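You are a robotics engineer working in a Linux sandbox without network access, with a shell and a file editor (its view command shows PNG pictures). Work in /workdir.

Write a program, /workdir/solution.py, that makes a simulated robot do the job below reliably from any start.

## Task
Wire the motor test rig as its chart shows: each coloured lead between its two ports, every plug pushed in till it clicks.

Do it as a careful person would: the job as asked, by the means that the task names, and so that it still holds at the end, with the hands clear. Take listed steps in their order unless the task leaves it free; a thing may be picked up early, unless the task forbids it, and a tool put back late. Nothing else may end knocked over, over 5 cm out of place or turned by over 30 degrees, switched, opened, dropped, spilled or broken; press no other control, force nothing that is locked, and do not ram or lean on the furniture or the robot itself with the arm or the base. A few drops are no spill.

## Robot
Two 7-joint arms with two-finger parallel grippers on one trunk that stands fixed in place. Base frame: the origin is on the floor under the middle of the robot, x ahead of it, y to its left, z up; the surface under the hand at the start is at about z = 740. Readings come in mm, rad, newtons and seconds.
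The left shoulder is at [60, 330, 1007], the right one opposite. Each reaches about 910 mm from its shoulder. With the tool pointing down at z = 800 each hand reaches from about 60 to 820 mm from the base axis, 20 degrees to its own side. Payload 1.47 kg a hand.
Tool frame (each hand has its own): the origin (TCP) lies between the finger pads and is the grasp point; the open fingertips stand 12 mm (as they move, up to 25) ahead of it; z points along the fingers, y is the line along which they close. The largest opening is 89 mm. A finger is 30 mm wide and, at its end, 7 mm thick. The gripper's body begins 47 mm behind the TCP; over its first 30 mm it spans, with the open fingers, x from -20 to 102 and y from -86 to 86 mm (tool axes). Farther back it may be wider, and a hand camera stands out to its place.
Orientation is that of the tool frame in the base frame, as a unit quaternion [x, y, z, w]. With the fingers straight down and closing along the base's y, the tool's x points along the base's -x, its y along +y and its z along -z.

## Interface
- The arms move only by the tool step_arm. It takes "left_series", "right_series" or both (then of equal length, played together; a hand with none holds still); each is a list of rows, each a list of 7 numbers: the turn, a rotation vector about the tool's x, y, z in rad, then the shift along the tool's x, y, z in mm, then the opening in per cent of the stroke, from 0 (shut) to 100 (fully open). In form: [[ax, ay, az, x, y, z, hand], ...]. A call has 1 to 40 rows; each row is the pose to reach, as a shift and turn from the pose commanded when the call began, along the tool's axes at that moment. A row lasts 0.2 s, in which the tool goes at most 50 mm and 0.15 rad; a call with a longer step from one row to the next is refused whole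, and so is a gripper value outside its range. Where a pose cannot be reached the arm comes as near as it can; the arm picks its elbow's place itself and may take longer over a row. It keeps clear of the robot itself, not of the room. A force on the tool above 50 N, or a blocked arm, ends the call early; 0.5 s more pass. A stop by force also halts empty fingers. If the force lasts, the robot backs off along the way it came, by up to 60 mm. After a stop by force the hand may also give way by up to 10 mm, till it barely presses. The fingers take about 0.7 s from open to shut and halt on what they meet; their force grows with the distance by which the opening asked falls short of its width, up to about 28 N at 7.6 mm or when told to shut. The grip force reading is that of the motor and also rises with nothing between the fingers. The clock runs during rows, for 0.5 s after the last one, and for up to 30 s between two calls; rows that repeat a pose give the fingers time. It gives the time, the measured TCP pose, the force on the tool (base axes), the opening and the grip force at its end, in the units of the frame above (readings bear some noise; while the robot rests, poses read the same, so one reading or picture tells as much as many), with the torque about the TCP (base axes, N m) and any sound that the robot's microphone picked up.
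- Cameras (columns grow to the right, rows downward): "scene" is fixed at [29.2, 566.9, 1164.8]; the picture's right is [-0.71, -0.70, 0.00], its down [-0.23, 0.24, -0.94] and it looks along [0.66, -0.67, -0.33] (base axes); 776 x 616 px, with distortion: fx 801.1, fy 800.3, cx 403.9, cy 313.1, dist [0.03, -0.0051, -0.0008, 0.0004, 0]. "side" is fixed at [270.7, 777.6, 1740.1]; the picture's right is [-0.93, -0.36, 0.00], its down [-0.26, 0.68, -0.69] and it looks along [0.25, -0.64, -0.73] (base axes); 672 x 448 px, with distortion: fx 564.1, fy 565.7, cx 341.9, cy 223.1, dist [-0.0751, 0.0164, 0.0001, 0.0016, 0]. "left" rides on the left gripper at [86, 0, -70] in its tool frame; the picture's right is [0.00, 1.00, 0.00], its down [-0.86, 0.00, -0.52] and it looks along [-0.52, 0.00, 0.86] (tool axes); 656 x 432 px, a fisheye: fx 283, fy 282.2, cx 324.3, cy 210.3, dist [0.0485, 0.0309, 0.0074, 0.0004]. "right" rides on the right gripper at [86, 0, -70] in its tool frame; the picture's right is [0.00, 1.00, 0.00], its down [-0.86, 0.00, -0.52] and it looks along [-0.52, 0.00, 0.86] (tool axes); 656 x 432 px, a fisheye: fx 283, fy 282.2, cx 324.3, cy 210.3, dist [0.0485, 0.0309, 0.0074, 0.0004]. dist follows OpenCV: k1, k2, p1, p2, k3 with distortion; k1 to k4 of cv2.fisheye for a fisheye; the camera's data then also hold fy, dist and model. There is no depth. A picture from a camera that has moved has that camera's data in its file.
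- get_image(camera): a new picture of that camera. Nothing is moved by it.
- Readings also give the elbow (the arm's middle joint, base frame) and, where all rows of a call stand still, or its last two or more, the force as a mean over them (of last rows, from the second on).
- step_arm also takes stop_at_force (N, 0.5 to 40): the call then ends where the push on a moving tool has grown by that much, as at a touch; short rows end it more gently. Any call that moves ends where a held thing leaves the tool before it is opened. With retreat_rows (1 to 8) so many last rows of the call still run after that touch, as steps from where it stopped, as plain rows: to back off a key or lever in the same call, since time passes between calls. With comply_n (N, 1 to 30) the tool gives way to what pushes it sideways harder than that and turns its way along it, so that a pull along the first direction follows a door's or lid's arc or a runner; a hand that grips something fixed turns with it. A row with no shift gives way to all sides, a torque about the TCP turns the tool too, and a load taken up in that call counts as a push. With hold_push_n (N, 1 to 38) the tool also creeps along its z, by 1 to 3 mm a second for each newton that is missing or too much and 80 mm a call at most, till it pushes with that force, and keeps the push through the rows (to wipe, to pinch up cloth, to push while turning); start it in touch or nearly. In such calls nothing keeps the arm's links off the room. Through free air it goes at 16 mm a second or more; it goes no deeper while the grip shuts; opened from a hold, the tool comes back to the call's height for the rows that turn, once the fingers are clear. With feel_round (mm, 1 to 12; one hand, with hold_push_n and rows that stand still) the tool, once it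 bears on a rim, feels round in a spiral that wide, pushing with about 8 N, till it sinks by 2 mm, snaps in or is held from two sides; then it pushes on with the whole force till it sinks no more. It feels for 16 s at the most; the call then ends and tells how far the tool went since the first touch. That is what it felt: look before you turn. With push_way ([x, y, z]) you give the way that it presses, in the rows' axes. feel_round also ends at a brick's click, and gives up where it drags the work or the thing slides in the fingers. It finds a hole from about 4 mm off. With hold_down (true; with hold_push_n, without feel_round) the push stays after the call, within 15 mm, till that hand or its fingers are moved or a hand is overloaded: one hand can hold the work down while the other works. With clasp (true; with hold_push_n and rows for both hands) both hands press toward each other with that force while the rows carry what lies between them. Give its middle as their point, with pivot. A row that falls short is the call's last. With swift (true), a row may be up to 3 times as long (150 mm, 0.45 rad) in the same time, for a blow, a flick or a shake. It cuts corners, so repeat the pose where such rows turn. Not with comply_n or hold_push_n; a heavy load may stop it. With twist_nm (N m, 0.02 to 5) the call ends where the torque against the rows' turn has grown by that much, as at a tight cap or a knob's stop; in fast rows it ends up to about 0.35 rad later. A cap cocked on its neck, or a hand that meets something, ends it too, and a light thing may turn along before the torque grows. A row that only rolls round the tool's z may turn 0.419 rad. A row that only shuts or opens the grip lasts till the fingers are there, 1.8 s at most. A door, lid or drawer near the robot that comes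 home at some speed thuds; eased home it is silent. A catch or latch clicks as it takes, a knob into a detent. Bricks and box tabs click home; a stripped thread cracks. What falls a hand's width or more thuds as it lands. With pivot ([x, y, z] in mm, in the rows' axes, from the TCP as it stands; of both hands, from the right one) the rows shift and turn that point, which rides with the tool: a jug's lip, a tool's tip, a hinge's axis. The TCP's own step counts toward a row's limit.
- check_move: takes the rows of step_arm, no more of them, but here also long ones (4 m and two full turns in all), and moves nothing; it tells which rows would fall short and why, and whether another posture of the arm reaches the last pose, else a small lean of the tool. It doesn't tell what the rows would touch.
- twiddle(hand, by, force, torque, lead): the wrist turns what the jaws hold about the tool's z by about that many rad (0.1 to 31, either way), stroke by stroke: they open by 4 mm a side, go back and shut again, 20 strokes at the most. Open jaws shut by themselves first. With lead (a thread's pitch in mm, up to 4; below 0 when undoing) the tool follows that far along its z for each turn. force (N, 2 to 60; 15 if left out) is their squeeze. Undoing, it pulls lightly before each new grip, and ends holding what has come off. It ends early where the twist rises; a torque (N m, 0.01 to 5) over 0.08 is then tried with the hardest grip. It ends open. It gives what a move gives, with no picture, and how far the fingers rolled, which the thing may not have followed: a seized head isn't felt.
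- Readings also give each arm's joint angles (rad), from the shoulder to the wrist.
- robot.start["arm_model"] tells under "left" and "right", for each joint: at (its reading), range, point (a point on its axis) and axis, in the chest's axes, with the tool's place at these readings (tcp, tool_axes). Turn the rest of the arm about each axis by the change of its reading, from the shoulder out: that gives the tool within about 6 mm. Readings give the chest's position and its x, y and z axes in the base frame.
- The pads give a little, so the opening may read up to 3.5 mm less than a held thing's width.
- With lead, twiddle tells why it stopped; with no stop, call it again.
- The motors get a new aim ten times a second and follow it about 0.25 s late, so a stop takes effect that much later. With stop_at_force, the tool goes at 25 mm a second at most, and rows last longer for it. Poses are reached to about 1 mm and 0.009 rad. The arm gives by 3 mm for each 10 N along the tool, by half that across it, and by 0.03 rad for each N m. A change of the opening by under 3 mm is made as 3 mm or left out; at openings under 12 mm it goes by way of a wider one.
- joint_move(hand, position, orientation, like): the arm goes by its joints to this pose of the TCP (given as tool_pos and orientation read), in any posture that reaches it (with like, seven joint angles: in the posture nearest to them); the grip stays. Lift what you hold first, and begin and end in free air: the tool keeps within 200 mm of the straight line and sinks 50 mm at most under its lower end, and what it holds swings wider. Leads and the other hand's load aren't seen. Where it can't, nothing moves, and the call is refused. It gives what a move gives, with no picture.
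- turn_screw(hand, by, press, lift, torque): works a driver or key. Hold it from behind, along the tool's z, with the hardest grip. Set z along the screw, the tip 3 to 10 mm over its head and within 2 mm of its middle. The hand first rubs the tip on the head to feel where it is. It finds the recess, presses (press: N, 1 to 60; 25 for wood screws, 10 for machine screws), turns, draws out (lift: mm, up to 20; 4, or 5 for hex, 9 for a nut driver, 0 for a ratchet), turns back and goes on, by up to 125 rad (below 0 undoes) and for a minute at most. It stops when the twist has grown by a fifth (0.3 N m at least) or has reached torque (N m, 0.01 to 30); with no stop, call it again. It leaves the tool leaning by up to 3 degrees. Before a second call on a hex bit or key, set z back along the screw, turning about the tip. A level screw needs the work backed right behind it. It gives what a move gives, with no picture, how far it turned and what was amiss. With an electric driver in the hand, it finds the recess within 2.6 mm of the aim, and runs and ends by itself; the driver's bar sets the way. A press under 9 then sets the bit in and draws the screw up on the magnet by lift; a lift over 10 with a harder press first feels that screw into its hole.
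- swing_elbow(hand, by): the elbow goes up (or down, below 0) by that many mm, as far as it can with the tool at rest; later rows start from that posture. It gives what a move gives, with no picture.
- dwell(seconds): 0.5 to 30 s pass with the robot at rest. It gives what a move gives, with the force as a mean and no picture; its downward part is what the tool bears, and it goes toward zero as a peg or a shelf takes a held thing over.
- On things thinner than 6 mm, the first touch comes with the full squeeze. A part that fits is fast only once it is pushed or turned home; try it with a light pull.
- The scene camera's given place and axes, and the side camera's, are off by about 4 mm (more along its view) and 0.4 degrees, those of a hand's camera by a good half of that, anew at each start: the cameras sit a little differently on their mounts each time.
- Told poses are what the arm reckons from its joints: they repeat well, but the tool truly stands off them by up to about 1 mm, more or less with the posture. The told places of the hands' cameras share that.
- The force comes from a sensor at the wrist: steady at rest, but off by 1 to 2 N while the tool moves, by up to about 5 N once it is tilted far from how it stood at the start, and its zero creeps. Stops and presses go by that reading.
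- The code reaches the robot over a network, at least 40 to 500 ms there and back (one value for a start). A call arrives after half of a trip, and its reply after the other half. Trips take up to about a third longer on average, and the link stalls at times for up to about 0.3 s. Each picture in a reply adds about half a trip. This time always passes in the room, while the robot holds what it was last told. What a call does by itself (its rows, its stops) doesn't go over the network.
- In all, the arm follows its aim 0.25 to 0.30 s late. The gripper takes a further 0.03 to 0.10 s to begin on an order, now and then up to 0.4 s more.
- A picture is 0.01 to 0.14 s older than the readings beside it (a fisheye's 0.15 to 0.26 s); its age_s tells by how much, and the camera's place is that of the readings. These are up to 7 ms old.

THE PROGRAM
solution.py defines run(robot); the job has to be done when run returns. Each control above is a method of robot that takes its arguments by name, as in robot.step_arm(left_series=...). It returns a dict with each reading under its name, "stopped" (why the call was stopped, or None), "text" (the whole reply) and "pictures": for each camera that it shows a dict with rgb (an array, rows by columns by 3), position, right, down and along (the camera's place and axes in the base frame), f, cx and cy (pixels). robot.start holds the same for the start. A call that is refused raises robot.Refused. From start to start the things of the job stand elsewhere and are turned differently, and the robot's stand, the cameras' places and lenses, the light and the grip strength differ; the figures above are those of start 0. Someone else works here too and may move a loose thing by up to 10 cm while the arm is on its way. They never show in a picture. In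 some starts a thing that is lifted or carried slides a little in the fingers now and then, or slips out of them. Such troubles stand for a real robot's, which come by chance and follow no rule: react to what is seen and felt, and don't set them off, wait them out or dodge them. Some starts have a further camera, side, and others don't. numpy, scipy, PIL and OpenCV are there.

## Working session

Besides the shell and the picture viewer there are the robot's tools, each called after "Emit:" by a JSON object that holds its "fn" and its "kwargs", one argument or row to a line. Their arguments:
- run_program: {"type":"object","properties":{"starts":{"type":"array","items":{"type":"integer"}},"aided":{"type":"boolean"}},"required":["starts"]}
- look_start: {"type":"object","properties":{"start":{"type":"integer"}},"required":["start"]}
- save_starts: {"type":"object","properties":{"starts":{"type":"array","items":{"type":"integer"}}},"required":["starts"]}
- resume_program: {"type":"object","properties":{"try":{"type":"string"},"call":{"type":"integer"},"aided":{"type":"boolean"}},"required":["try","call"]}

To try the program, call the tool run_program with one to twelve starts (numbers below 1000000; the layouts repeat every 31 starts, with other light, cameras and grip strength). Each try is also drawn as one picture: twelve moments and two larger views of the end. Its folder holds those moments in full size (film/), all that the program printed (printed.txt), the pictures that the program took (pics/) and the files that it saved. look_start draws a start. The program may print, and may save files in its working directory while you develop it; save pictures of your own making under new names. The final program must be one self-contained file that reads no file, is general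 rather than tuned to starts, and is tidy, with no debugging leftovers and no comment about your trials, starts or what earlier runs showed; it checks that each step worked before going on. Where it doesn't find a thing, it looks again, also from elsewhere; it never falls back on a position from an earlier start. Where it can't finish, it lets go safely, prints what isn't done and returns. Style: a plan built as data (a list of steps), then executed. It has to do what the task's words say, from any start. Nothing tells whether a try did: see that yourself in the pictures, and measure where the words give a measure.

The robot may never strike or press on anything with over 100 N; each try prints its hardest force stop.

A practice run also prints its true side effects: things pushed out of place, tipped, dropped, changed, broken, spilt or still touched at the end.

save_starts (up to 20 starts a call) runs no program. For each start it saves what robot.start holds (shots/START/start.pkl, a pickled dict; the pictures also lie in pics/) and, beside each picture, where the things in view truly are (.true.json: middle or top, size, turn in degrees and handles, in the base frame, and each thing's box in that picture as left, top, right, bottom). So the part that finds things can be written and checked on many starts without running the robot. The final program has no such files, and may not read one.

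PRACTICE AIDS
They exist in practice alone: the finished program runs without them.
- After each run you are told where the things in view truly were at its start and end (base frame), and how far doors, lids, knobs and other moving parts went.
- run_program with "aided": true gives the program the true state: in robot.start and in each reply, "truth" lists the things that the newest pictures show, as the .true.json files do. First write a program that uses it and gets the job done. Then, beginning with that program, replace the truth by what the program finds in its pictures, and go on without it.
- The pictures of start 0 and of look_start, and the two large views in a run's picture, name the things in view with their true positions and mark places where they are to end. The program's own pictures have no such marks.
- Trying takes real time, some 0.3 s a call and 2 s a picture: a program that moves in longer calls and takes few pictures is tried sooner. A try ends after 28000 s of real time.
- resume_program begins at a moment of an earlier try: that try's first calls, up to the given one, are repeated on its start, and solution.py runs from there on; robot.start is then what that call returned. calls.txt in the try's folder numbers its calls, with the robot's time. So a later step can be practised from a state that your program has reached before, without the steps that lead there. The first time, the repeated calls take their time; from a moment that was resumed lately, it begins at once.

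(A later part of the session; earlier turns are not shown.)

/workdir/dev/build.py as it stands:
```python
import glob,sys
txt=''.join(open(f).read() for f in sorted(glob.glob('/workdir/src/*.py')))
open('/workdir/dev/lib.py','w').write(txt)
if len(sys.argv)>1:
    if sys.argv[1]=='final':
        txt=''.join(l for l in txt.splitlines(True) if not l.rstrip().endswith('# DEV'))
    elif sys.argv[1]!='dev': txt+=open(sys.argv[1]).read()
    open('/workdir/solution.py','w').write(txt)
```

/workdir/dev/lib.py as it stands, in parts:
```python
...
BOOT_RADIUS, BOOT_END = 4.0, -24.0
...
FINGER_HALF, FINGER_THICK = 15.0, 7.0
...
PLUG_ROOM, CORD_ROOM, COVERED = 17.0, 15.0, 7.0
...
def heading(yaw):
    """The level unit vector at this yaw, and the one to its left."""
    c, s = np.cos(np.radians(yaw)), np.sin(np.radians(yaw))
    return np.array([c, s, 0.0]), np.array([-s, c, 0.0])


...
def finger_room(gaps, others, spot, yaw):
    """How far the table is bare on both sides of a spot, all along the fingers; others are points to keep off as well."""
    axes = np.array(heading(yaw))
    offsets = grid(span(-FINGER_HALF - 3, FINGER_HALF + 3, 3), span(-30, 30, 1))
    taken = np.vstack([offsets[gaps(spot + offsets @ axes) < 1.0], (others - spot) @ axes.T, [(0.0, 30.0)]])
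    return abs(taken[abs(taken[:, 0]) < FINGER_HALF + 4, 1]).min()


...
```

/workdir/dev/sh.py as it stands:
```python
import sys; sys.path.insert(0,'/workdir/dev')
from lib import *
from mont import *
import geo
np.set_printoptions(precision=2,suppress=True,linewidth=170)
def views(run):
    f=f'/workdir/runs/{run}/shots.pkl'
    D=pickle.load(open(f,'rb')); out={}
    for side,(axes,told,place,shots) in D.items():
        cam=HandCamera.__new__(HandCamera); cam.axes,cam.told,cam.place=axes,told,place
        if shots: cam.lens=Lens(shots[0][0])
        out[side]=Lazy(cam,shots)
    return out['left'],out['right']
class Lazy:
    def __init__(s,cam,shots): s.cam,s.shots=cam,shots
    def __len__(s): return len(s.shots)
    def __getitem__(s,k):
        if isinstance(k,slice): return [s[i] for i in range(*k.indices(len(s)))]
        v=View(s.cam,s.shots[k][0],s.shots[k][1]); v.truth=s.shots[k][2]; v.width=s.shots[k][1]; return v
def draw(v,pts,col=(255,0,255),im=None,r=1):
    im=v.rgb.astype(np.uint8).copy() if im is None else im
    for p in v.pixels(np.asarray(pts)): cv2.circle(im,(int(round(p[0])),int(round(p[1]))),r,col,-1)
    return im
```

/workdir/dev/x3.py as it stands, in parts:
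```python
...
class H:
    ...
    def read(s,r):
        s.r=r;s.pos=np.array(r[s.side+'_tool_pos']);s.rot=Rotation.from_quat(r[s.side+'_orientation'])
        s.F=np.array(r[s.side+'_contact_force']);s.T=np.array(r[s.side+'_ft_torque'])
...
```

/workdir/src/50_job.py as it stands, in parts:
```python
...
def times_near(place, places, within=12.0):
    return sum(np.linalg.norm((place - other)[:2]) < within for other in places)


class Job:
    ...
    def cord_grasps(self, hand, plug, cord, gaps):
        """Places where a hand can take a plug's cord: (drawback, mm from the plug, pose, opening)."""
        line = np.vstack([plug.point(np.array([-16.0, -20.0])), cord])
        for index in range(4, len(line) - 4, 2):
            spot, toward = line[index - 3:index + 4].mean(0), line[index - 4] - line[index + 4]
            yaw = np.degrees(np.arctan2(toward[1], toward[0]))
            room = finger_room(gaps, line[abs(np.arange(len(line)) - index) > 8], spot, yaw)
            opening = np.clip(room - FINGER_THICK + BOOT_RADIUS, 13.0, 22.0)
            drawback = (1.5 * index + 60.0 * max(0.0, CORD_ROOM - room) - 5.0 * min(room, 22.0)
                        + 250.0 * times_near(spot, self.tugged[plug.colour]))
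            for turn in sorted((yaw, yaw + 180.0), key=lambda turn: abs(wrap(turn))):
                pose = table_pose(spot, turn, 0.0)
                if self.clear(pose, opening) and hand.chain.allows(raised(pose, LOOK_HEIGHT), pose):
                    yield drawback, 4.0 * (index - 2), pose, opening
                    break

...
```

View /workdir/view/s.png

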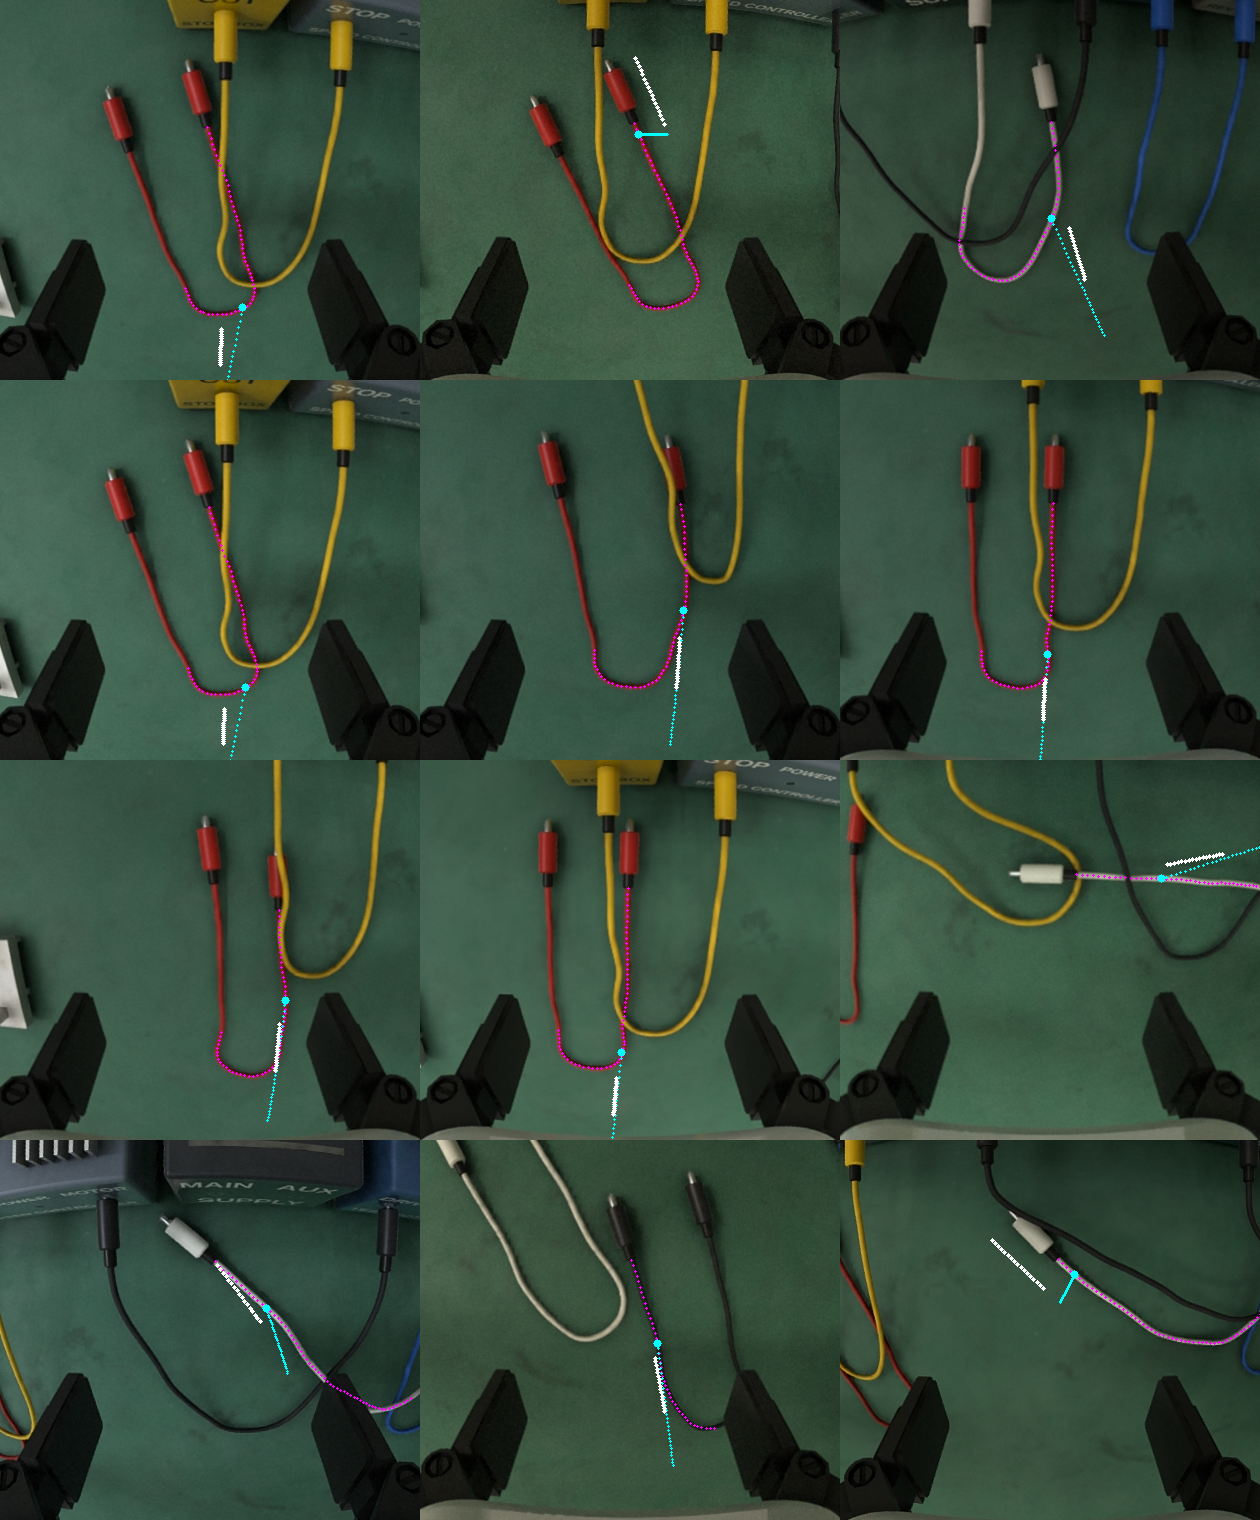

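Emit:
{"fn": "run_program", "kwargs": {
  "starts": [21,19,2,9],
  "aided": true
}}

```text
start 21: the program ran to its end; ended at 477 s after 341 calls; force stops 0; side effects: none; picture: runs/023_start21/film.png
truly, at the start (base frame, mm): yellow lead middle [496.0, 110.0, 744.0]; yellow plug middle [611.0, 134.0, 746.0], turned -86.0 degrees; yellow plug middle [595.0, 81.0, 747.0], turned -85.0 degrees; red lead middle [540.0, 271.0, 743.0]; red plug middle [649.0, 279.0, 746.0], turned -101.0 degrees; red plug middle [639.0, 224.0, 746.0], turned -101.0 degrees; black lead middle [513.0, -151.0, 743.0]; black plug middle [613.0, -105.0, 746.0], turned -80.0 degrees; black plug middle [623.0, -160.0, 746.0], turned -80.0 degrees; blue lead middle [511.0, -261.0, 743.0]; blue plug middle [608.0, -204.0, 746.0], turned -74.0 degrees; blue plug middle [623.0, -258.0, 746.0], turned -74.0 degrees; white lead middle [529.0, 34.0, 744.0]; white plug middle [633.0, 3.0, 746.0], turned -118.0 degrees; white plug middle [610.0, -40.0, 746.0], turned -123.0 degrees; saddle middle [512.0, 415.0, 769.0], turned -90.0 degrees
truly, at the end (base frame, mm): yellow lead middle [588.0, 161.0, 760.0]; yellow plug middle [693.0, 205.0, 778.0], turned -89.0 degrees; yellow plug middle [693.0, 138.0, 778.0], turned -90.0 degrees; red lead middle [588.0, 46.0, 759.0]; red plug middle [691.0, 95.0, 778.0], turned -90.0 degrees; red plug middle [691.0, -8.0, 778.0], turned -90.0 degrees; black lead middle [596.0, -37.0, 758.0]; black plug middle [691.0, 52.0, 778.0], turned -90.0 degrees; black plug middle [690.0, -111.0, 779.0], turned -89.0 degrees; blue lead middle [587.0, -180.0, 759.0]; blue plug middle [693.0, -155.0, 778.0], turned -90.0 degrees; blue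 plug middle [693.0, -212.0, 778.0], turned -90.0 degrees; white lead middle [598.0, -153.0, 765.0]; white plug middle [691.0, -52.0, 778.0], turned -90.0 degrees; white plug middle [691.0, -255.0, 778.0], turned -91.0 degrees; saddle middle [512.0, 415.0, 769.0], turned -90.0 degrees
All five leads are plugged in as the chart shows.

start 19: the program ran to its end; ended at 733 s after 405 calls; force stops 0; side effects: none; picture: runs/023_start19/film.png
truly, at the start (base frame, mm): yellow lead middle [500.0, 79.0, 743.0]; yellow plug middle [611.0, 89.0, 746.0], turned -99.0 degrees; yellow plug middle [602.0, 34.0, 746.0], turned -99.0 degrees; red lead middle [552.0, 217.0, 743.0]; red plug middle [645.0, 275.0, 746.0], turned -73.0 degrees; red plug middle [662.0, 221.0, 746.0], turned -73.0 degrees; black lead middle [503.0, -113.0, 743.0]; black plug middle [610.0, -92.0, 746.0], turned -93.0 degrees; black plug middle [606.0, -147.0, 746.0], turned -87.0 degrees; blue lead middle [424.0, -183.0, 744.0]; blue plug middle [511.0, -104.0, 746.0], turned -63.0 degrees; blue plug middle [541.0, -195.0, 746.0], turned -79.0 degrees; white lead middle [538.0, -30.0, 743.0]; white plug middle [644.0, -2.0, 746.0], turned -90.0 degrees; white plug middle [644.0, -58.0, 746.0], turned -90.0 degrees
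truly, at the end (base frame, mm): yellow lead middle [587.0, 173.0, 760.0]; yellow plug middle [693.0, 205.0, 778.0], turned -90.0 degrees; yellow plug middle [693.0, 138.0, 778.0], turned -90.0 degrees; red lead middle [588.0, 42.0, 760.0]; red plug middle [691.0, 95.0, 778.0], turned -90.0 degrees; red plug middle [691.0, -8.0, 778.0], turned -90.0 degrees; black lead middle [593.0, -33.0, 760.0]; black plug middle [691.0, 52.0, 778.0], turned -89.0 degrees; black plug middle [691.0, -111.0, 778.0], turned -90.0 degrees; blue lead middle [587.0, -187.0, 759.0]; blue plug middle [693.0, -155.0, 778.0], turned -90.0 degrees; blue plug middle [693.0, -212.0, 778.0], turned -90.0 degrees; white lead middle [598.0, -151.0, 766.0]; white plug middle [691.0, -52.0, 779.0], turned -90.0 degrees; white plug middle [691.0, -256.0, 778.0], turned -90.0 degrees; saddle middle [512.0, 415.0, 769.0], turned -90.0 degrees
Trying again: the fingers did not close on the red cord
Trying again: the fingers did not close on the red cord
All five leads are plugged in as the chart shows.

start 2: the program ran to its end; ended at 569 s after 405 calls; force stops 0; side effects: none; picture: runs/023_start2/film.png
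truly, at the start (base frame, mm): yellow lead middle [517.0, 104.0, 743.0]; yellow plug middle [628.0, 99.0, 746.0], turned -107.0 degrees; yellow plug middle [612.0, 46.0, 746.0], turned -107.0 degrees; red lead middle [528.0, 222.0, 743.0]; red plug middle [635.0, 248.0, 746.0], turned -91.0 degrees; red plug middle [633.0, 192.0, 746.0], turned -91.0 degrees; black lead middle [452.0, -123.0, 744.0]; black plug middle [550.0, -74.0, 746.0], turned -80.0 degrees; black plug middle [563.0, -139.0, 746.0], turned -82.0 degrees; blue lead middle [468.0, -230.0, 743.0]; blue plug middle [578.0, -212.0, 746.0], turned -95.0 degrees; blue plug middle [573.0, -267.0, 746.0], turned -95.0 degrees; white lead middle [535.0, -70.0, 743.0]; white plug middle [638.0, -30.0, 746.0], turned -83.0 degrees; white plug middle [642.0, -87.0, 746.0], turned -82.0 degrees
truly, at the end (base frame, mm): yellow lead middle [587.0, 169.0, 760.0]; yellow plug middle [693.0, 205.0, 778.0], turned -90.0 degrees; yellow plug middle [693.0, 138.0, 778.0], turned -90.0 degrees; red lead middle [588.0, 45.0, 760.0]; red plug middle [691.0, 95.0, 778.0], turned -90.0 degrees; red plug middle [691.0, -8.0, 778.0], turned -91.0 degrees; black lead middle [593.0, -27.0, 760.0]; black plug middle [691.0, 52.0, 778.0], turned -90.0 degrees; black plug middle [691.0, -111.0, 778.0], turned -91.0 degrees; blue lead middle [587.0, -181.0, 759.0]; blue plug middle [693.0, -155.0, 778.0], turned -90.0 degrees; blue plug middle [693.0, -212.0, 778.0], turned -90.0 degrees; white lead middle [602.0, -167.0, 766.0]; white plug middle [691.0, -52.0, 778.0], turned -88.0 degrees; white plug middle [691.0, -256.0, 778.0], turned -90.0 degrees; saddle middle [512.0, 415.0, 769.0], turned -90.0 degrees
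Trying again: the red plug was lost on its way
All five leads are plugged in as the chart shows.

start 9: the program ran to its end; ended at 523 s after 336 calls; force stops 0; side effects: none; picture: runs/023_start9/film.png
truly, at the start (base frame, mm): yellow lead middle [540.0, 10.0, 743.0]; yellow plug middle [642.0, 54.0, 746.0], turned -81.0 degrees; yellow plug middle [651.0, -1.0, 746.0], turned -81.0 degrees; red lead middle [536.0, 126.0, 743.0]; red plug middle [621.0, 194.0, 746.0], turned -66.0 degrees; red plug middle [644.0, 143.0, 746.0], turned -66.0 degrees; black lead middle [510.0, -157.0, 744.0]; black plug middle [624.0, -155.0, 746.0], turned -95.0 degrees; black plug middle [606.0, -196.0, 746.0], turned -98.0 degrees; blue lead middle [563.0, -366.0, 743.0]; blue plug middle [665.0, -321.0, 746.0], turned -81.0 degrees; blue plug middle [674.0, -377.0, 746.0], turned -81.0 degrees; white lead middle [526.0, -103.0, 743.0]; white plug middle [618.0, -43.0, 746.0], turned -66.0 degrees; white plug middle [635.0, -93.0, 746.0], turned -71.0 degrees; saddle middle [512.0, 365.0, 769.0], turned -90.0 degrees
truly, at the end (base frame, mm): yellow lead middle [607.0, 74.0, 764.0]; yellow plug middle [693.0, 155.0, 778.0], turned -89.0 degrees; yellow plug middle [693.0, 88.0, 778.0], turned -90.0 degrees; red lead middle [596.0, 24.0, 763.0]; red plug middle [691.0, 45.0, 778.0], turned -90.0 degrees; red plug middle [691.0, -57.0, 778.0], turned -91.0 degrees; black lead middle [593.0, -80.0, 760.0]; black plug middle [691.0, 2.0, 778.0], turned -90.0 degrees; black plug middle [691.0, -161.0, 778.0], turned -90.0 degrees; blue lead middle [587.0, -231.0, 760.0]; blue plug middle [693.0, -205.0, 778.0], turned -90.0 degrees; blue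 plug middle [693.0, -262.0, 778.0], turned -90.0 degrees; white lead middle [603.0, -196.0, 780.0]; white plug middle [691.0, -102.0, 778.0], turned -90.0 degrees; white plug middle [691.0, -305.0, 778.0], turned 89.0 degrees; saddle middle [512.0, 365.0, 769.0], turned -90.0 degrees
All five leads are plugged in as the chart shows.
```

```bash
cd /workdir; cat dev/lg.sh; for s in 21 19 2 9; do echo "#### $s"; grep -E "^(  enter|  port|  tug|Trying|==)" runs/023_start$s/log.txt | grep -v "== \(find\|surv\|stud\)" | cut -c1-120; done
```

```text
#!/bin/bash
# compact log: only decisions and presses
f=$(ls -d /workdir/runs/$1/log.txt | head -1)
grep -v "^  ink\|^  chart\|^  harm\|^  see\|^  holes" $f | awk '/^    t/{ if ($0 ~ /heard|first touch|leaves|left the|slip|force above|blocked/) {print substr($0,1,60) substr($0,index($0,"{"))}; next} {print}' | sed "s/'the \(left\|right\) tool went since the first touch'/went/" | cut -c1-170
#### 21
== wire ['yellow']
  enter None touch 4.1 sank 5.9
  port 0 yellow plug at (695, 205, 778), yaw 0 m0.73 gap 0.1 side -0.1
  enter None touch 2.3 sank 5.5
  port 1 yellow plug at (694, 139, 778), yaw 0 m0.74 gap 0.4 side -0.5
== wire ['black']
  enter None touch 1.5 sank 8.8
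  port 3 black plug at (697, 52, 778), yaw -1 m0.60 gap -2.2 side 0.4
  enter None touch 0.7 sank 3.6
  port 6 black plug at (696, -110, 778), yaw -1 m0.58 gap -2.2 side -0.1
== wire ['blue']
  enter None touch 2.0 sank 7.5
  port 7 blue plug at (694, -154, 778), yaw 1 m0.70 gap -0.8 side -0.8
  enter None touch 3.2 sank 6.4
  port 8 blue plug at (694, -211, 778), yaw 0 m0.71 gap -0.8 side -0.4
== wire ['white']
  enter None touch -0.1 sank 4.0
  port 9 white plug at (694, -255, 778), yaw 1 m0.73 gap -0.6 side -0.8
  tug at 64 open 16 move [  50. -100.] gap 19 pass 11 cost 245 to white plug at (606, -26, 746), yaw 107 m0.00
  enter None touch 0.6 sank 9.5
  port 5 white plug at (694, -51, 778), yaw 0 m0.74 gap -0.4 side -0.5
== wire ['red']
  enter None touch 0.0 sank 4.4
  port 4 red plug at (695, -8, 778), yaw 1 m0.75 gap -0.3 side -0.2
  enter None touch -1.0 sank 9.3
  port 2 red plug at (695, 96, 778), yaw 0 m0.75 gap -0.3 side -0.4
== inspect []
  port 0 yellow plug at (695, 205, 778), yaw 0 m0.71 gap -0.0 side 0.0
  port 1 yellow plug at (695, 139, 778), yaw 1 m0.72 gap 0.3 side -0.5
  port 2 red plug at (695, 95, 778), yaw -0 m0.71 gap -0.1 side -0.2
  port 3 black plug at (697, 52, 778), yaw 0 m0.55 gap -2.2 side 0.0
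  port 4 red plug at (695, -7, 778), yaw -0 m0.73 gap 0.2 side -0.5
  port 5 white plug at (694, -50, 778), yaw 1 m0.66 gap -0.7 side -1.0
  port 6 black plug at (696, -111, 778), yaw 1 m0.54 gap -2.1 side 0.5
  port 7 blue plug at (694, -154, 778), yaw 1 m0.70 gap -0.5 side -0.2
  port 8 blue plug at (694, -211, 778), yaw -1 m0.69 gap -1.1 side -0.3
  port 9 white plug at (694, -255, 778), yaw -1 m0.75 gap -1.1 side -0.5
== withdraw []
#### 19
== wire ['yellow']
  enter None touch 1.1 sank 13.5
  port 0 yellow plug at (695, 204, 778), yaw -0 m0.75 gap -0.3 side -0.4
  enter None touch 0.5 sank 13.4
  port 1 yellow plug at (695, 137, 778), yaw 0 m0.70 gap -0.3 side -0.3
== wire ['blue']
  enter None touch 4.6 sank 10.4
  port 8 blue plug at (693, -211, 778), yaw 0 m0.72 gap -0.7 side -0.6
  enter None touch 2.1 sank 6.4
  port 7 blue plug at (694, -154, 778), yaw 1 m0.71 gap -1.2 side -0.8
== wire ['black']
  enter None touch 1.4 sank 3.4
  port 3 black plug at (697, 51, 778), yaw 0 m0.55 gap -2.3 side 0.2
  tug at 8 open 22 move [ 0. 30.] gap 29 pass 38 cost -74 to black plug at (613, -114, 746), yaw -48 m0.00
  enter None touch 1.3 sank 3.3
  port 6 black plug at (696, -111, 778), yaw 0 m0.54 gap -2.9 side -0.3
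== wire ['white']
  enter None touch 2.2 sank 8.0
  port 9 white plug at (694, -255, 778), yaw 0 m0.74 gap -0.7 side -0.7
  tug at 40 open 22 move [-50.   0.] gap 40 pass 40 cost -58 to white plug at (652, -15, 746), yaw 30 m0.00
  enter None touch 1.8 sank 4.6
  port 5 white plug at (694, -51, 778), yaw 1 m0.77 gap -1.1 side -0.7
== wire ['red']
  tug at 200 open 13 move [-260. -120.] gap 36 pass 32 cost 200 to red plug at (444, 168, 746), yaw 17 m0.00
Trying again: the fingers did not close on the red cord
  tug at 160 open 13 move [-230.   20.] gap 36 pass 28 cost 390 to red plug at (448, 199, 746), yaw 0 m0.00
Trying again: the fingers did not close on the red cord
  tug at 88 open 13 move [-20.   0.] gap 6 pass 16 cost 520 to red plug at (646, 213, 746), yaw 21 m0.00
  tug at 136 open 22 move [-210.  -20.] gap 35 pass 37 cost 323 to red plug at (444, 173, 746), yaw 7 m0.00
  enter None touch 1.0 sank 3.6
  port 4 red plug at (695, -9, 778), yaw 0 m0.71 gap -0.3 side -0.4
  enter None touch -4.8 sank 4.3
  port 2 red plug at (695, 94, 778), yaw 1 m0.71 gap -0.2 side -0.4
== inspect []
  port 0 yellow plug at (695, 204, 778), yaw 1 m0.71 gap -0.4 side -0.1
  port 1 yellow plug at (695, 137, 778), yaw 1 m0.72 gap -0.3 side -0.3
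  port 2 red plug at (695, 94, 778), yaw 1 m0.68 gap -0.5 side -0.1
  port 3 black plug at (697, 51, 778), yaw 0 m0.49 gap -2.1 side 0.4
  port 4 red plug at (695, -8, 778), yaw 0 m0.73 gap -0.4 side -0.5
  port 5 white plug at (693, -51, 778), yaw -0 m0.66 gap -0.7 side -0.8
  port 6 black plug at (695, -111, 778), yaw -0 m0.47 gap -2.1 side -0.2
  port 7 blue plug at (693, -154, 778), yaw 1 m0.72 gap -0.4 side -0.7
  port 8 blue plug at (693, -211, 778), yaw -0 m0.68 gap -0.6 side -1.0
  port 9 white plug at (694, -255, 778), yaw 1 m0.76 gap -0.7 side -1.0
== withdraw []
#### 2
== wire ['yellow']
  enter None touch 0.1 sank 8.6
  port 0 yellow plug at (692, 208, 778), yaw -0 m0.73 gap -0.1 side -0.6
  enter None touch -1.6 sank 13.9
  port 1 yellow plug at (692, 141, 778), yaw -0 m0.74 gap -0.4 side -0.7
== wire ['black']
  enter None touch 3.0 sank 3.1
  port 6 black plug at (693, -109, 778), yaw 0 m0.63 gap -2.3 side 0.3
  tug at 72 open 22 move [-80.  60.] gap 21 pass 40 cost 153 to black plug at (521, -68, 746), yaw 12 m0.00
  tug at 64 open 22 move [  0. 170.] gap 34 pass 40 cost 99 to black plug at (452, 7, 746), yaw 107 m0.00
  enter None touch 3.0 sank 5.6
  port 3 black plug at (694, 55, 778), yaw -0 m0.65 gap -2.8 side -0.2
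== wire ['blue']
  enter None touch 0.8 sank 0.1
  enter 4.0 touch 1.4 sank 10.9
  port 7 blue plug at (691, -152, 778), yaw 1 m0.73 gap -0.2 side -0.4
  enter None touch -2.3 sank 0.0
  enter 4.0 touch -2.2 sank 14.2
  port 8 blue plug at (691, -209, 778), yaw 1 m0.74 gap -0.1 side -0.1
== wire ['white']
  enter None touch 1.6 sank 9.2
  port 5 white plug at (691, -49, 778), yaw 2 m0.79 gap -0.7 side -0.2
  tug at 64 open 18 move [-130.  -10.] gap 31 pass 32 cost 1 to white plug at (514, -96, 746), yaw 4 m0.00
  enter None touch 1.2 sank 8.0
  port 9 white plug at (691, -253, 778), yaw 1 m0.78 gap -0.4 side -0.6
== wire ['red']
  tug at 120 open 22 move [-190.   20.] gap 36 pass 30 cost 54 to red plug at (445, 206, 746), yaw -5 m0.00
Trying again: the red plug was lost on its way
  enter None touch 2.5 sank 9.6
  port 2 red plug at (692, 98, 778), yaw 1 m0.75 gap -0.5 side -1.0
  enter None touch 1.2 sank 7.3
  port 4 red plug at (692, -5, 778), yaw 0 m0.74 gap -0.9 side -0.4
== inspect []
  port 0 yellow plug at (693, 208, 778), yaw -0 m0.71 gap -0.4 side -0.0
  port 1 yellow plug at (692, 141, 778), yaw 0 m0.72 gap -0.2 side -0.2
  port 2 red plug at (692, 98, 778), yaw 1 m0.73 gap -0.7 side -0.3
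  port 3 black plug at (694, 55, 778), yaw 0 m0.59 gap -2.4 side -0.1
  port 4 red plug at (692, -5, 778), yaw -0 m0.74 gap -0.9 side -0.8
  port 5 white plug at (691, -50, 778), yaw 1 m0.69 gap -0.2 side 0.9
  port 6 black plug at (693, -109, 778), yaw -0 m0.58 gap -2.2 side 0.4
  port 7 blue plug at (691, -152, 778), yaw 0 m0.73 gap -0.3 side 0.2
  port 8 blue plug at (691, -209, 778), yaw -0 m0.73 gap -0.2 side 0.2
  port 9 white plug at (691, -253, 778), yaw 0 m0.80 gap -0.3 side 0.1
== withdraw []
#### 9
== wire ['yellow']
  enter None touch 0.7 sank 8.5
  port 0 yellow plug at (692, 156, 778), yaw 1 m0.74 gap 0.1 side -0.7
  enter None touch 1.7 sank 11.5
  port 1 yellow plug at (693, 89, 778), yaw 0 m0.71 gap -0.4 side -0.8
== wire ['black']
  enter None touch 3.4 sank 7.3
  port 3 black plug at (693, 4, 778), yaw -0 m0.62 gap -3.1 side -0.3
  enter None touch 1.8 sank 7.1
  port 6 black plug at (693, -159, 778), yaw -0 m0.59 gap -3.0 side -0.6
== wire ['blue']
  enter None touch 2.4 sank 7.8
  port 7 blue plug at (691, -203, 778), yaw 1 m0.70 gap -1.0 side -0.8
  enter None touch 2.7 sank 5.9
  port 8 blue plug at (691, -260, 778), yaw 1 m0.71 gap -1.0 side -0.7
== wire ['white']
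  enter None touch 0.4 sank 4.9
  port 9 white plug at (691, -304, 778), yaw 1 m0.72 gap -1.1 side -0.9
  enter None touch 2.2 sank 5.3
  port 5 white plug at (691, -100, 778), yaw 1 m0.70 gap -1.2 side -1.0
== wire ['red']
  tug at 8 open 19 move [  0. -20.] gap 25 pass 22 cost -73 to red plug at (646, 124, 746), yaw 24 m0.00
  enter None touch 1.7 sank 4.5
  port 4 red plug at (692, -57, 778), yaw -0 m0.75 gap -0.6 side -0.7
  enter None touch 2.6 sank 3.7
  port 2 red plug at (693, 46, 778), yaw -0 m0.74 gap -0.7 side -0.8
== inspect []
  port 0 yellow plug at (693, 156, 778), yaw 1 m0.72 gap -0.4 side -0.2
  port 1 yellow plug at (693, 89, 778), yaw 0 m0.72 gap -0.3 side -0.3
  port 2 red plug at (693, 46, 778), yaw -0 m0.68 gap -0.9 side -0.9
  port 4 red plug at (692, -57, 778), yaw -1 m0.74 gap -0.5 side -0.9
  port 3 black plug at (693, 3, 778), yaw -0 m0.55 gap -3.3 side 0.1
  port 5 white plug at (691, -100, 778), yaw 0 m0.78 gap -1.1 side -1.0
  port 6 black plug at (695, -159, 778), yaw -2 m0.50 gap -4.5 side -0.4
  port 7 blue plug at (691, -203, 778), yaw 0 m0.72 gap -1.0 side -0.9
  port 8 blue plug at (691, -259, 778), yaw 1 m0.71 gap -1.0 side -1.3
  port 9 white plug at (691, -303, 778), yaw -0 m0.74 gap -0.9 side -1.4
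== withdraw []
```

View /workdir/runs/023_start9/film.png

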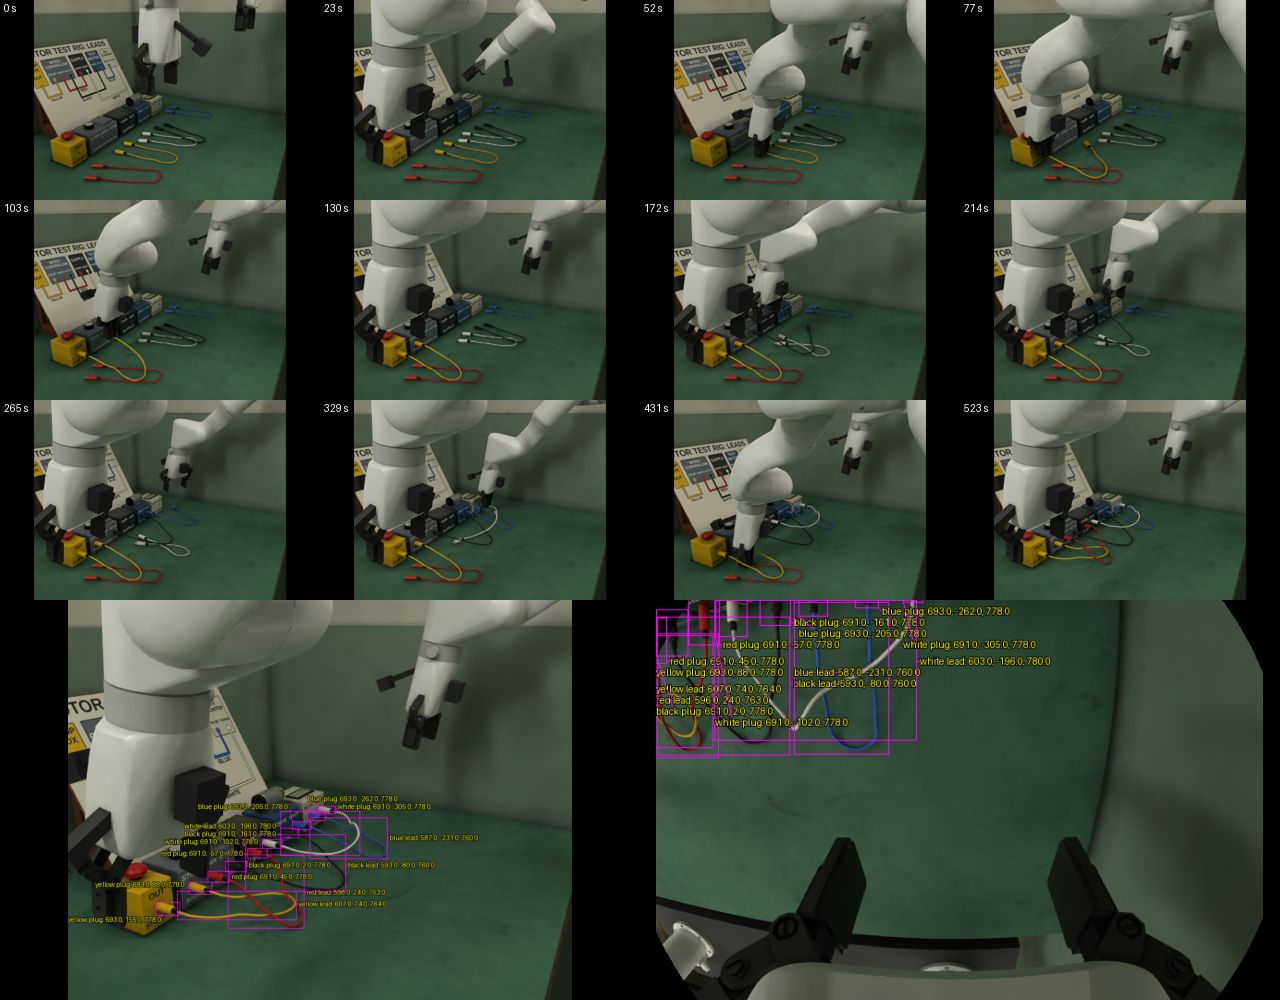

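```bash
cd /workdir; for s in 21 19 2 9; do echo "#### $s"; grep -B1 -E "heard" runs/023_start$s/log.txt | grep -oE "F\[[^]]*\]" | paste - - | tr '\n' ';' ; echo; done; echo; grep -n -A22 "tug at 200" runs/023_start19/log.txt | cut -c1-150; grep -n -B3 -A12 "tug at 160" runs/023_start19/log.txt | cut -c1-150;  grep -n -B14 -A22 "lost on its way" runs/023_start2/log.txt | cut -c1-190
```

```text
#### 21
F[-15.5   0.4  -1.4]	F[-15.9   0.   -0.7];F[-28.1   0.6  -1.1]	F[-26.7   0.5  -1.3];F[-11.9   0.9  -1.1]	F[-13.5   1.1  -0.3];F[-21.8  -0.1   0. ]	F[-16.8   1.   -1.8];F[-20.8  -0.2   0.9]	F[-16.6   0.   -1.8];F[-22.7  -0.2   0.7]	F[-16.9   1.9  -2.9];F[-20.2   0.6   1.5]	F[-16.6   0.9  -2.1];F[-12.8  -0.5  -0.2]	F[-11.    0.7  -2. ];F[-20.4   2.2   0.4]	F[-14.7  -1.1  -3. ];F[-9.1  1.2 -0.8]	F[-11.6   1.2   0.1];
#### 19
F[-11.6   0.9   0.1]	F[-7.6 -0.3 -1.4];F[-9.5  0.5 -0.4]	F[-10.    1.   -0.3];F[-10.9   0.   -1.5]	F[-12.6  -0.2  -0.7];F[-11.3   0.8  -2.2]	F[-21.    2.    0.8];F[-16.1  -0.3  -2.7]	F[-19.5  -1.5   0.6];F[-16.7   0.   -1.6]	F[-10.4  -0.6   0.3];F[-8.6 -0.1 -0.5]	F[-14.2  -0.6  -0.6];F[-20.6   0.3  -0.6]	F[-16.6  -1.   -1.9];F[-18.3   1.8   0.1]	F[-14.3  -0.3  -1.8];
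#### 2
F[-16.3  -0.3   0.8]	F[-18.7   0.1   0.9];F[-8.6 -0.9 -0.3]	F[-11.5  -0.6   0.9];F[-21.3  -0.9   0.2]	F[-17.7   0.3  -0.6];F[-19.6   0.6   1.3]	F[-16.1  -1.2  -1.9];F[-16.7   0.3   0.5]	F[-11.    0.2  -0.2];F[-12.6  -0.2   1.4]	F[-8.9 -1.1  0.7];F[-9.  -0.3  0.5]	F[-10.7  -0.9   1.9];F[-10.2  -0.6   0. ]	F[-0.2 -0.2 -0.4];F[-0.6 -0.1 -0.3]	F[-13.9  -0.3  -0.4];F[-12.   -1.   -1.5]	F[-9.2 -0.5  0.2];F[-9.  -0.5 -0.5]	;
#### 9
F[-21.3   1.2   1.8]	F[-15.7  -1.2  -3. ];F[-13.1   0.5  -0.4]	F[-16.4   1.8   1.5];F[-9.  -1.   0.1]	F[-9.2 -0.2 -0.2];F[-9.4 -0.5  0.3]	F[-9.5 -0.3 -0.2];F[-12.8  -0.1  -0.5]	F[-20.   -0.8   1. ];F[-15.7  -0.1  -1.7]	F[-17.2  -0.7  -0.5];F[-15.5   0.6  -0.2]	F[-12.4  -0.8  -2.7];F[-13.6   0.3  -0.3]	F[-16.4   1.2   0.1];F[-18.4   1.2   1.4]	F[-15.9  -0.1  -0.3];

328:  tug at 200 open 13 move [-260. -120.] gap 36 pass 32 cost 200 to red plug at (444, 168, 746), yaw 17 m0.00
329-    t516 l [491.3 219.  850.3] y54 w88.8 F[0.5 0.  0.4] q[-0.1  1.2] gap999  
330-    t518 l [491.  218.3 829.9] y54 w12.7 F[0.1 0.1 0.3] q[-0.1  1.2] gap999  
331-    t520 l [491.3 218.2 780.3] y54 w12.7 F[ 0.2 -0.1  0.2] q[-0.   1.2] gap999  
332-    t521 l [491.2 218.3 780.5] y54 w12.7 F[0.3 0.  0.1] q[-0.   1.2] gap999  
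333-    t524 l [491.3 218.1 767.9] y54 w12.7 F[-0.1  0.2  0.7] q[0.  1.2] gap999  the force on the tool changed by as much as was asked; the commanded
334-    t526 l [491.6 217.9 768.3] y54 w0.0 F[ 0.6 -0.3  0.8] q[0.  1.2] gap999  
335-    t528 l [490.6 218.7 778.9] y54 w0.0 F[ 0.2 -0.1  0. ] q[0.  1.2] gap999  
336-Trying again: the fingers did not close on the red cord
337-    t529 l [490.7 218.6 778.9] y54 w20.0 F[ 0.2 -0.1 -0.1] q[0.  1.2] gap999  
338-    t531 l [487.7 218.8 850.6] y54 w20.0 F[ 0.1 -0.2 -0.1] q[0.  1.2] gap999  
339-    t533 l [487.7 218.8 857.9] y54 w88.8 F[ 0.4  0.2 -0.3] q[0.  1.2] gap999  
340-    t535 l [587.5 216.1 850.3] y-0 w88.8 F[0.7 0.1 0.3] q[0.  0.4] gap999  
341-  see ['red plug at (666, 221, 746), yaw 18 m0.75 r10', 'red plug at (650, 275, 746), yaw 14 m0.70 r30'] unseen 0
342-  next red plug at (666, 221, 746), yaw 18 m0.75 r10 l18 port 4 unable
343-  tug at 160 open 13 move [-230.   20.] gap 36 pass 28 cost 390 to red plug at (448, 199, 746), yaw 0 m0.00
344-    t539 l [493.5 180.9 849.9] y-50 w88.8 F[0.3 0.2 0.1] q[ 0.  -0.5] gap999  
345-    t540 l [493.6 181.  830. ] y-50 w12.7 F[ 0.   0.1 -0.1] q[ 0.  -0.5] gap999  
346-    t542 l [494.1 180.9 779.7] y-50 w12.7 F[0.2 0.  0.3] q[ 0.  -0.5] gap999  
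347-    t543 l [494.2 180.9 780.1] y-50 w12.7 F[0.  0.1 0.2] q[ 0.  -0.5] gap999  
348-    t546 l [494.4 180.6 768.1] y-50 w12.4 F[-0.3  0.2  1.3] q[ 0.  -0.5] gap999  the force on the tool changed by as much as was asked; the comman
349-    t548 l [494.4 180.6 768.2] y-50 w0.0 F[ 0.2 -0.1  0.9] q[ 0.  -0.5] gap999  
350-    t549 l [493.2 180.4 778.6] y-50 w0.0 F[0.1 0.  0. ] q[ 0.  -0.5] gap999  
340-    t535 l [587.5 216.1 850.3] y-0 w88.8 F[0.7 0.1 0.3] q[0.  0.4] gap999  
341-  see ['red plug at (666, 221, 746), yaw 18 m0.75 r10', 'red plug at (650, 275, 746), yaw 14 m0.70 r30'] unseen 0
342-  next red plug at (666, 221, 746), yaw 18 m0.75 r10 l18 port 4 unable
343:  tug at 160 open 13 move [-230.   20.] gap 36 pass 28 cost 390 to red plug at (448, 199, 746), yaw 0 m0.00
344-    t539 l [493.5 180.9 849.9] y-50 w88.8 F[0.3 0.2 0.1] q[ 0.  -0.5] gap999  
345-    t540 l [493.6 181.  830. ] y-50 w12.7 F[ 0.   0.1 -0.1] q[ 0.  -0.5] gap999  
346-    t542 l [494.1 180.9 779.7] y-50 w12.7 F[0.2 0.  0.3] q[ 0.  -0.5] gap999  
347-    t543 l [494.2 180.9 780.1] y-50 w12.7 F[0.  0.1 0.2] q[ 0.  -0.5] gap999  
348-    t546 l [494.4 180.6 768.1] y-50 w12.4 F[-0.3  0.2  1.3] q[ 0.  -0.5] gap999  the force on the tool changed by as much as was asked; the comman
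349-    t548 l [494.4 180.6 768.2] y-50 w0.0 F[ 0.2 -0.1  0.9] q[ 0.  -0.5] gap999  
350-    t549 l [493.2 180.4 778.6] y-50 w0.0 F[0.1 0.  0. ] q[ 0.  -0.5] gap999  
351-Trying again: the fingers did not close on the red cord
352-    t551 l [493.2 180.4 778.6] y-50 w20.0 F[0.  0.  0.1] q[ 0.  -0.5] gap999  
353-    t553 l [490.8 180.5 850.4] y-50 w20.0 F[ 0.1 -0.2  0.1] q[ 0.  -0.5] gap999  
354-    t554 l [490.4 180.6 857.8] y-50 w88.8 F[0.3 0.  0. ] q[ 0.  -0.5] gap999  
355-    t557 l [587.1 216.6 849.3] y0 w88.8 F[0.5 0.6 0.3] q[-0.   0.3] gap999  
375-    t465 l [302.4 218.8 768.6] y1 w19.6 F[ 0.  -0.1  0. ] q[0.1 0.4] gap999  
376-    t467 l [298.6 219.1 849.3] y1 w19.6 F[ 0.1 -0.2 -0.2] q[0.1 0.4] gap999  
377-    t468 l [298.5 218.5 857.5] y1 w88.8 F[-0.2 -0.2 -0.3] q[0.1 0.4] gap999  
378-    t470 l [366.6 208.3 850.4] y0 w88.8 F[-0.2 -0.1 -0.3] q[0.  0.6] gap999  
379-  see ['red plug at (447, 215, 746), yaw -3 m0.75 r20', 'red plug at (461, 242, 746), yaw -6 m0.74 r21'] unseen 1
380-  next red plug at (447, 215, 746), yaw -3 m0.75 r20 l23 port 4 
381-    t471 l [435.1 215.1 849.7] y-3 w88.8 F[-0.3 -0.3 -0.5] q[-0.   0.3] gap999  
382-    t473 l [434.8 215.5 830.2] y-3 w12.9 F[-0.5 -0.1 -0.1] q[-0.   0.4] gap999  
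383-    t474 l [435.1 215.8 782.4] y-3 w12.3 F[-0.1 -0.4 -0.1] q[-0.   0.4] gap999  
384-    t475 l [435.1 215.3 782.4] y-3 w18.5 F[-0.1 -0.3 -0.2] q[-0.   0.4] gap999  
385-    t478 l [434.8 214.8 767.6] y-3 w18.5 F[-0.6  0.   0.4] q[-0.   0.4] gap999  the force on the tool changed by as much as was asked; the commanded pose now lies on the 
386-    t479 l [434.8 214.8 767.6] y-3 w12.3 F[-0.5  0.  -0.1] q[-0.   0.4] gap999  
387-    t481 l [425.9 216.  838.3] y-3 w12.3 F[-0.2 -0.2 -0.4] q[-0.   0.4] gap999  
388-    t484 l [586.2  52.8 838.5] y-1 w0.0 F[-0.6 -0.1 -0.3] q[0.1 0.6] gap999  the held thing left the tool; the commanded pose is now the measured one {'heard': 'thud'}
389:Trying again: the red plug was lost on its way
390-    t485 l [586.   52.6 838.4] y-1 w19.9 F[-0.2  0.   0. ] q[0.1 0.6] gap999  
391-    t487 l [586.   52.8 846.5] y-1 w88.8 F[-0.5 -0.1 -0.2] q[0.1 0.6] gap999  
392-    t489 l [383.1 243.5 850. ] y0 w88.8 F[-0.2 -0.2 -0.3] q[-0.   0.5] gap999  
393-  see ['red plug at (472, 244, 746), yaw 57 m0.77 r30'] unseen 0
394-  next red plug at (472, 244, 746), yaw 57 m0.77 r30 l25 port 2 
395-    t491 l [465.7 234.1 850.3] y57 w88.8 F[-0.1  0.  -0.3] q[0.  1.5] gap999  
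396-    t493 l [465.6 234.3 829.9] y57 w12.3 F[-0.1 -0.1 -0.4] q[0.  1.5] gap999  
397-    t494 l [465.5 234.6 781.9] y57 w12.3 F[-0.2 -0.2 -0.5] q[0.  1.6] gap999  
398-    t495 l [465.6 234.5 782. ] y57 w23.5 F[-0.1 -0.2 -0.2] q[0.  1.6] gap999  
399-    t498 l [465.5 233.9 767.5] y57 w23.5 F[-0.1 -0.2  0. ] q[0.  1.6] gap999  the force on the tool changed by as much as was asked; the commanded pose now lies on the 
400-    t499 l [465.6 233.8 767.7] y57 w12.3 F[ 0.2 -0.2  0.6] q[0.  1.6] gap999  
401-    t502 l [460.8 227.7 837.7] y57 w12.3 F[ 0.   0.  -0.4] q[0.  1.5] gap999  
402-    t505 l [645.2  98.4 837.6] y-0 w12.3 F[ 0.2 -0.1 -0.3] q[0.2 0.6] gap999  
403-    t507 l [662.3  98.7 799.4] y-0 w12.3 F[-0.1 -0.2 -0.4] q[0.2 0.6] gap999  
404-    t510 l [672.6  98.1 799.1] y-0 w12.3 F[-0.7 -0.2 -0.5] q[0.2 0.5] gap999  the force on the tool changed by as much as was asked; the commanded pose now lies on the 
405-    t511 l [673.5  96.9 799.6] y-0 w12.3 F[-2.6 -1.3 -0.4] q[0.2 0.5] gap999  
406-    t512 l [675.   95.2 799.9] y-0 w12.3 F[-4.8 -2.  -0.5] q[0.2 0.6] gap999  
407-    t513 l [675.9  95.1 799.7] y-1 w12.3 F[-7.9 -1.3 -0.7] q[0.2 0.6] gap999  
408-    t514 l [677.2  95.1 799.8] y-0 w12.3 F[-12.   -0.6   1.1] q[0.2 0.5] gap999  
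409-    t515 l [677.7  95.1 799.9] y-0 w12.3 F[-13.9  -0.3  -0.4] q[0.2 0.5] gap999  
410-    t516 l [680.8  94.9 799.5] y-0 w12.3 F[-12.   -1.   -1.5] q[0.2 0.6] gap999  {'heard': 'snap'}
411-    t517 l [682.1  94.9 799.6] y-0 w12.3 F[-16.1  -0.5   0.8] q[0.2 0.6] gap999  
```

```bash
cd /workdir; python - <<'EOF'
p='src/50_job.py'; s=open(p).read()
old=s[s.index('            spot, toward = line[index - 3'):s.index('            for turn in sorted((yaw, yaw + 180.0)')]
new='''            toward = line[index - 4] - line[index + 4]
            yaw = np.degrees(np.arctan2(toward[1], toward[0]))
            offsets = (line[index - 4:index + 5] - line[index]) @ heading(yaw)[1]
            spot, bend = line[index] + heading(yaw)[1] * (offsets.max() + offsets.min()) / 2, np.ptp(offsets)
            room = finger_room(gaps, line[abs(np.arange(len(line)) - index) > 8], spot, yaw) - bend / 2
            opening = np.clip(room - FINGER_THICK + BOOT_RADIUS, 13.0, 20.0) + bend
            drawback = (1.5 * index + 60.0 * max(0.0, CORD_ROOM - room) - 5.0 * min(room, 22.0) + 20.0 * bend
                        + 250.0 * times_near(spot, self.tugged[plug.colour]))
'''
s=s.replace(old,new); open(p,'w').write(s)
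EOF
python dev/build.py dev; cd dev; python c1.py | grep tug
```

```text
  tug at 160 open 18 move [-230.   20.] gap 35 pass 27 cost 728 to red plug at (448, 201, 746), yaw -0 m0.00
  tug at 8 open 17 move [  0. -20.] gap 25 pass 22 cost -56 to red plug at (646, 124, 746), yaw 24 m0.00
  tug at 72 open 20 move [-120.  -50.] gap 32 pass 33 cost 41 to white plug at (521, -110, 746), yaw 16 m0.00
  tug at 160 open 18 move [-230.   30.] gap 36 pass 26 cost 722 to red plug at (448, 205, 746), yaw -2 m0.00
  tug at 96 open 21 move [-150.    0.] gap 36 pass 27 cost 34 to red plug at (447, 166, 746), yaw 1 m0.00
  tug at 120 open 21 move [-190.   10.] gap 35 pass 27 cost 71 to red plug at (445, 202, 746), yaw -3 m0.00
  tug at 72 open 14 move [-140.    0.] gap 34 pass 13 cost 48 to red plug at (454, 188, 746), yaw 2 m0.00
  tug at 136 open 24 move [-210.   20.] gap 36 pass 40 cost 146 to red plug at (452, 209, 746), yaw -5 m0.00
  tug at 64 open 16 move [  40. -110.] gap 22 pass 12 cost 189 to white plug at (612, -28, 746), yaw 104 m0.00
  tug at 48 open 21 move [-50. -20.] gap 40 pass 24 cost -38 to white plug at (647, -25, 746), yaw 38 m0.00
  tug at 72 open 20 move [-120.  -30.] gap 34 pass 40 cost 6 to black plug at (429, -147, 746), yaw 15 m0.00
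  tug at 16 open 14 move [-20.  10.] gap 30 pass 21 cost -33 to white plug at (607, -11, 746), yaw 46 m0.00
```

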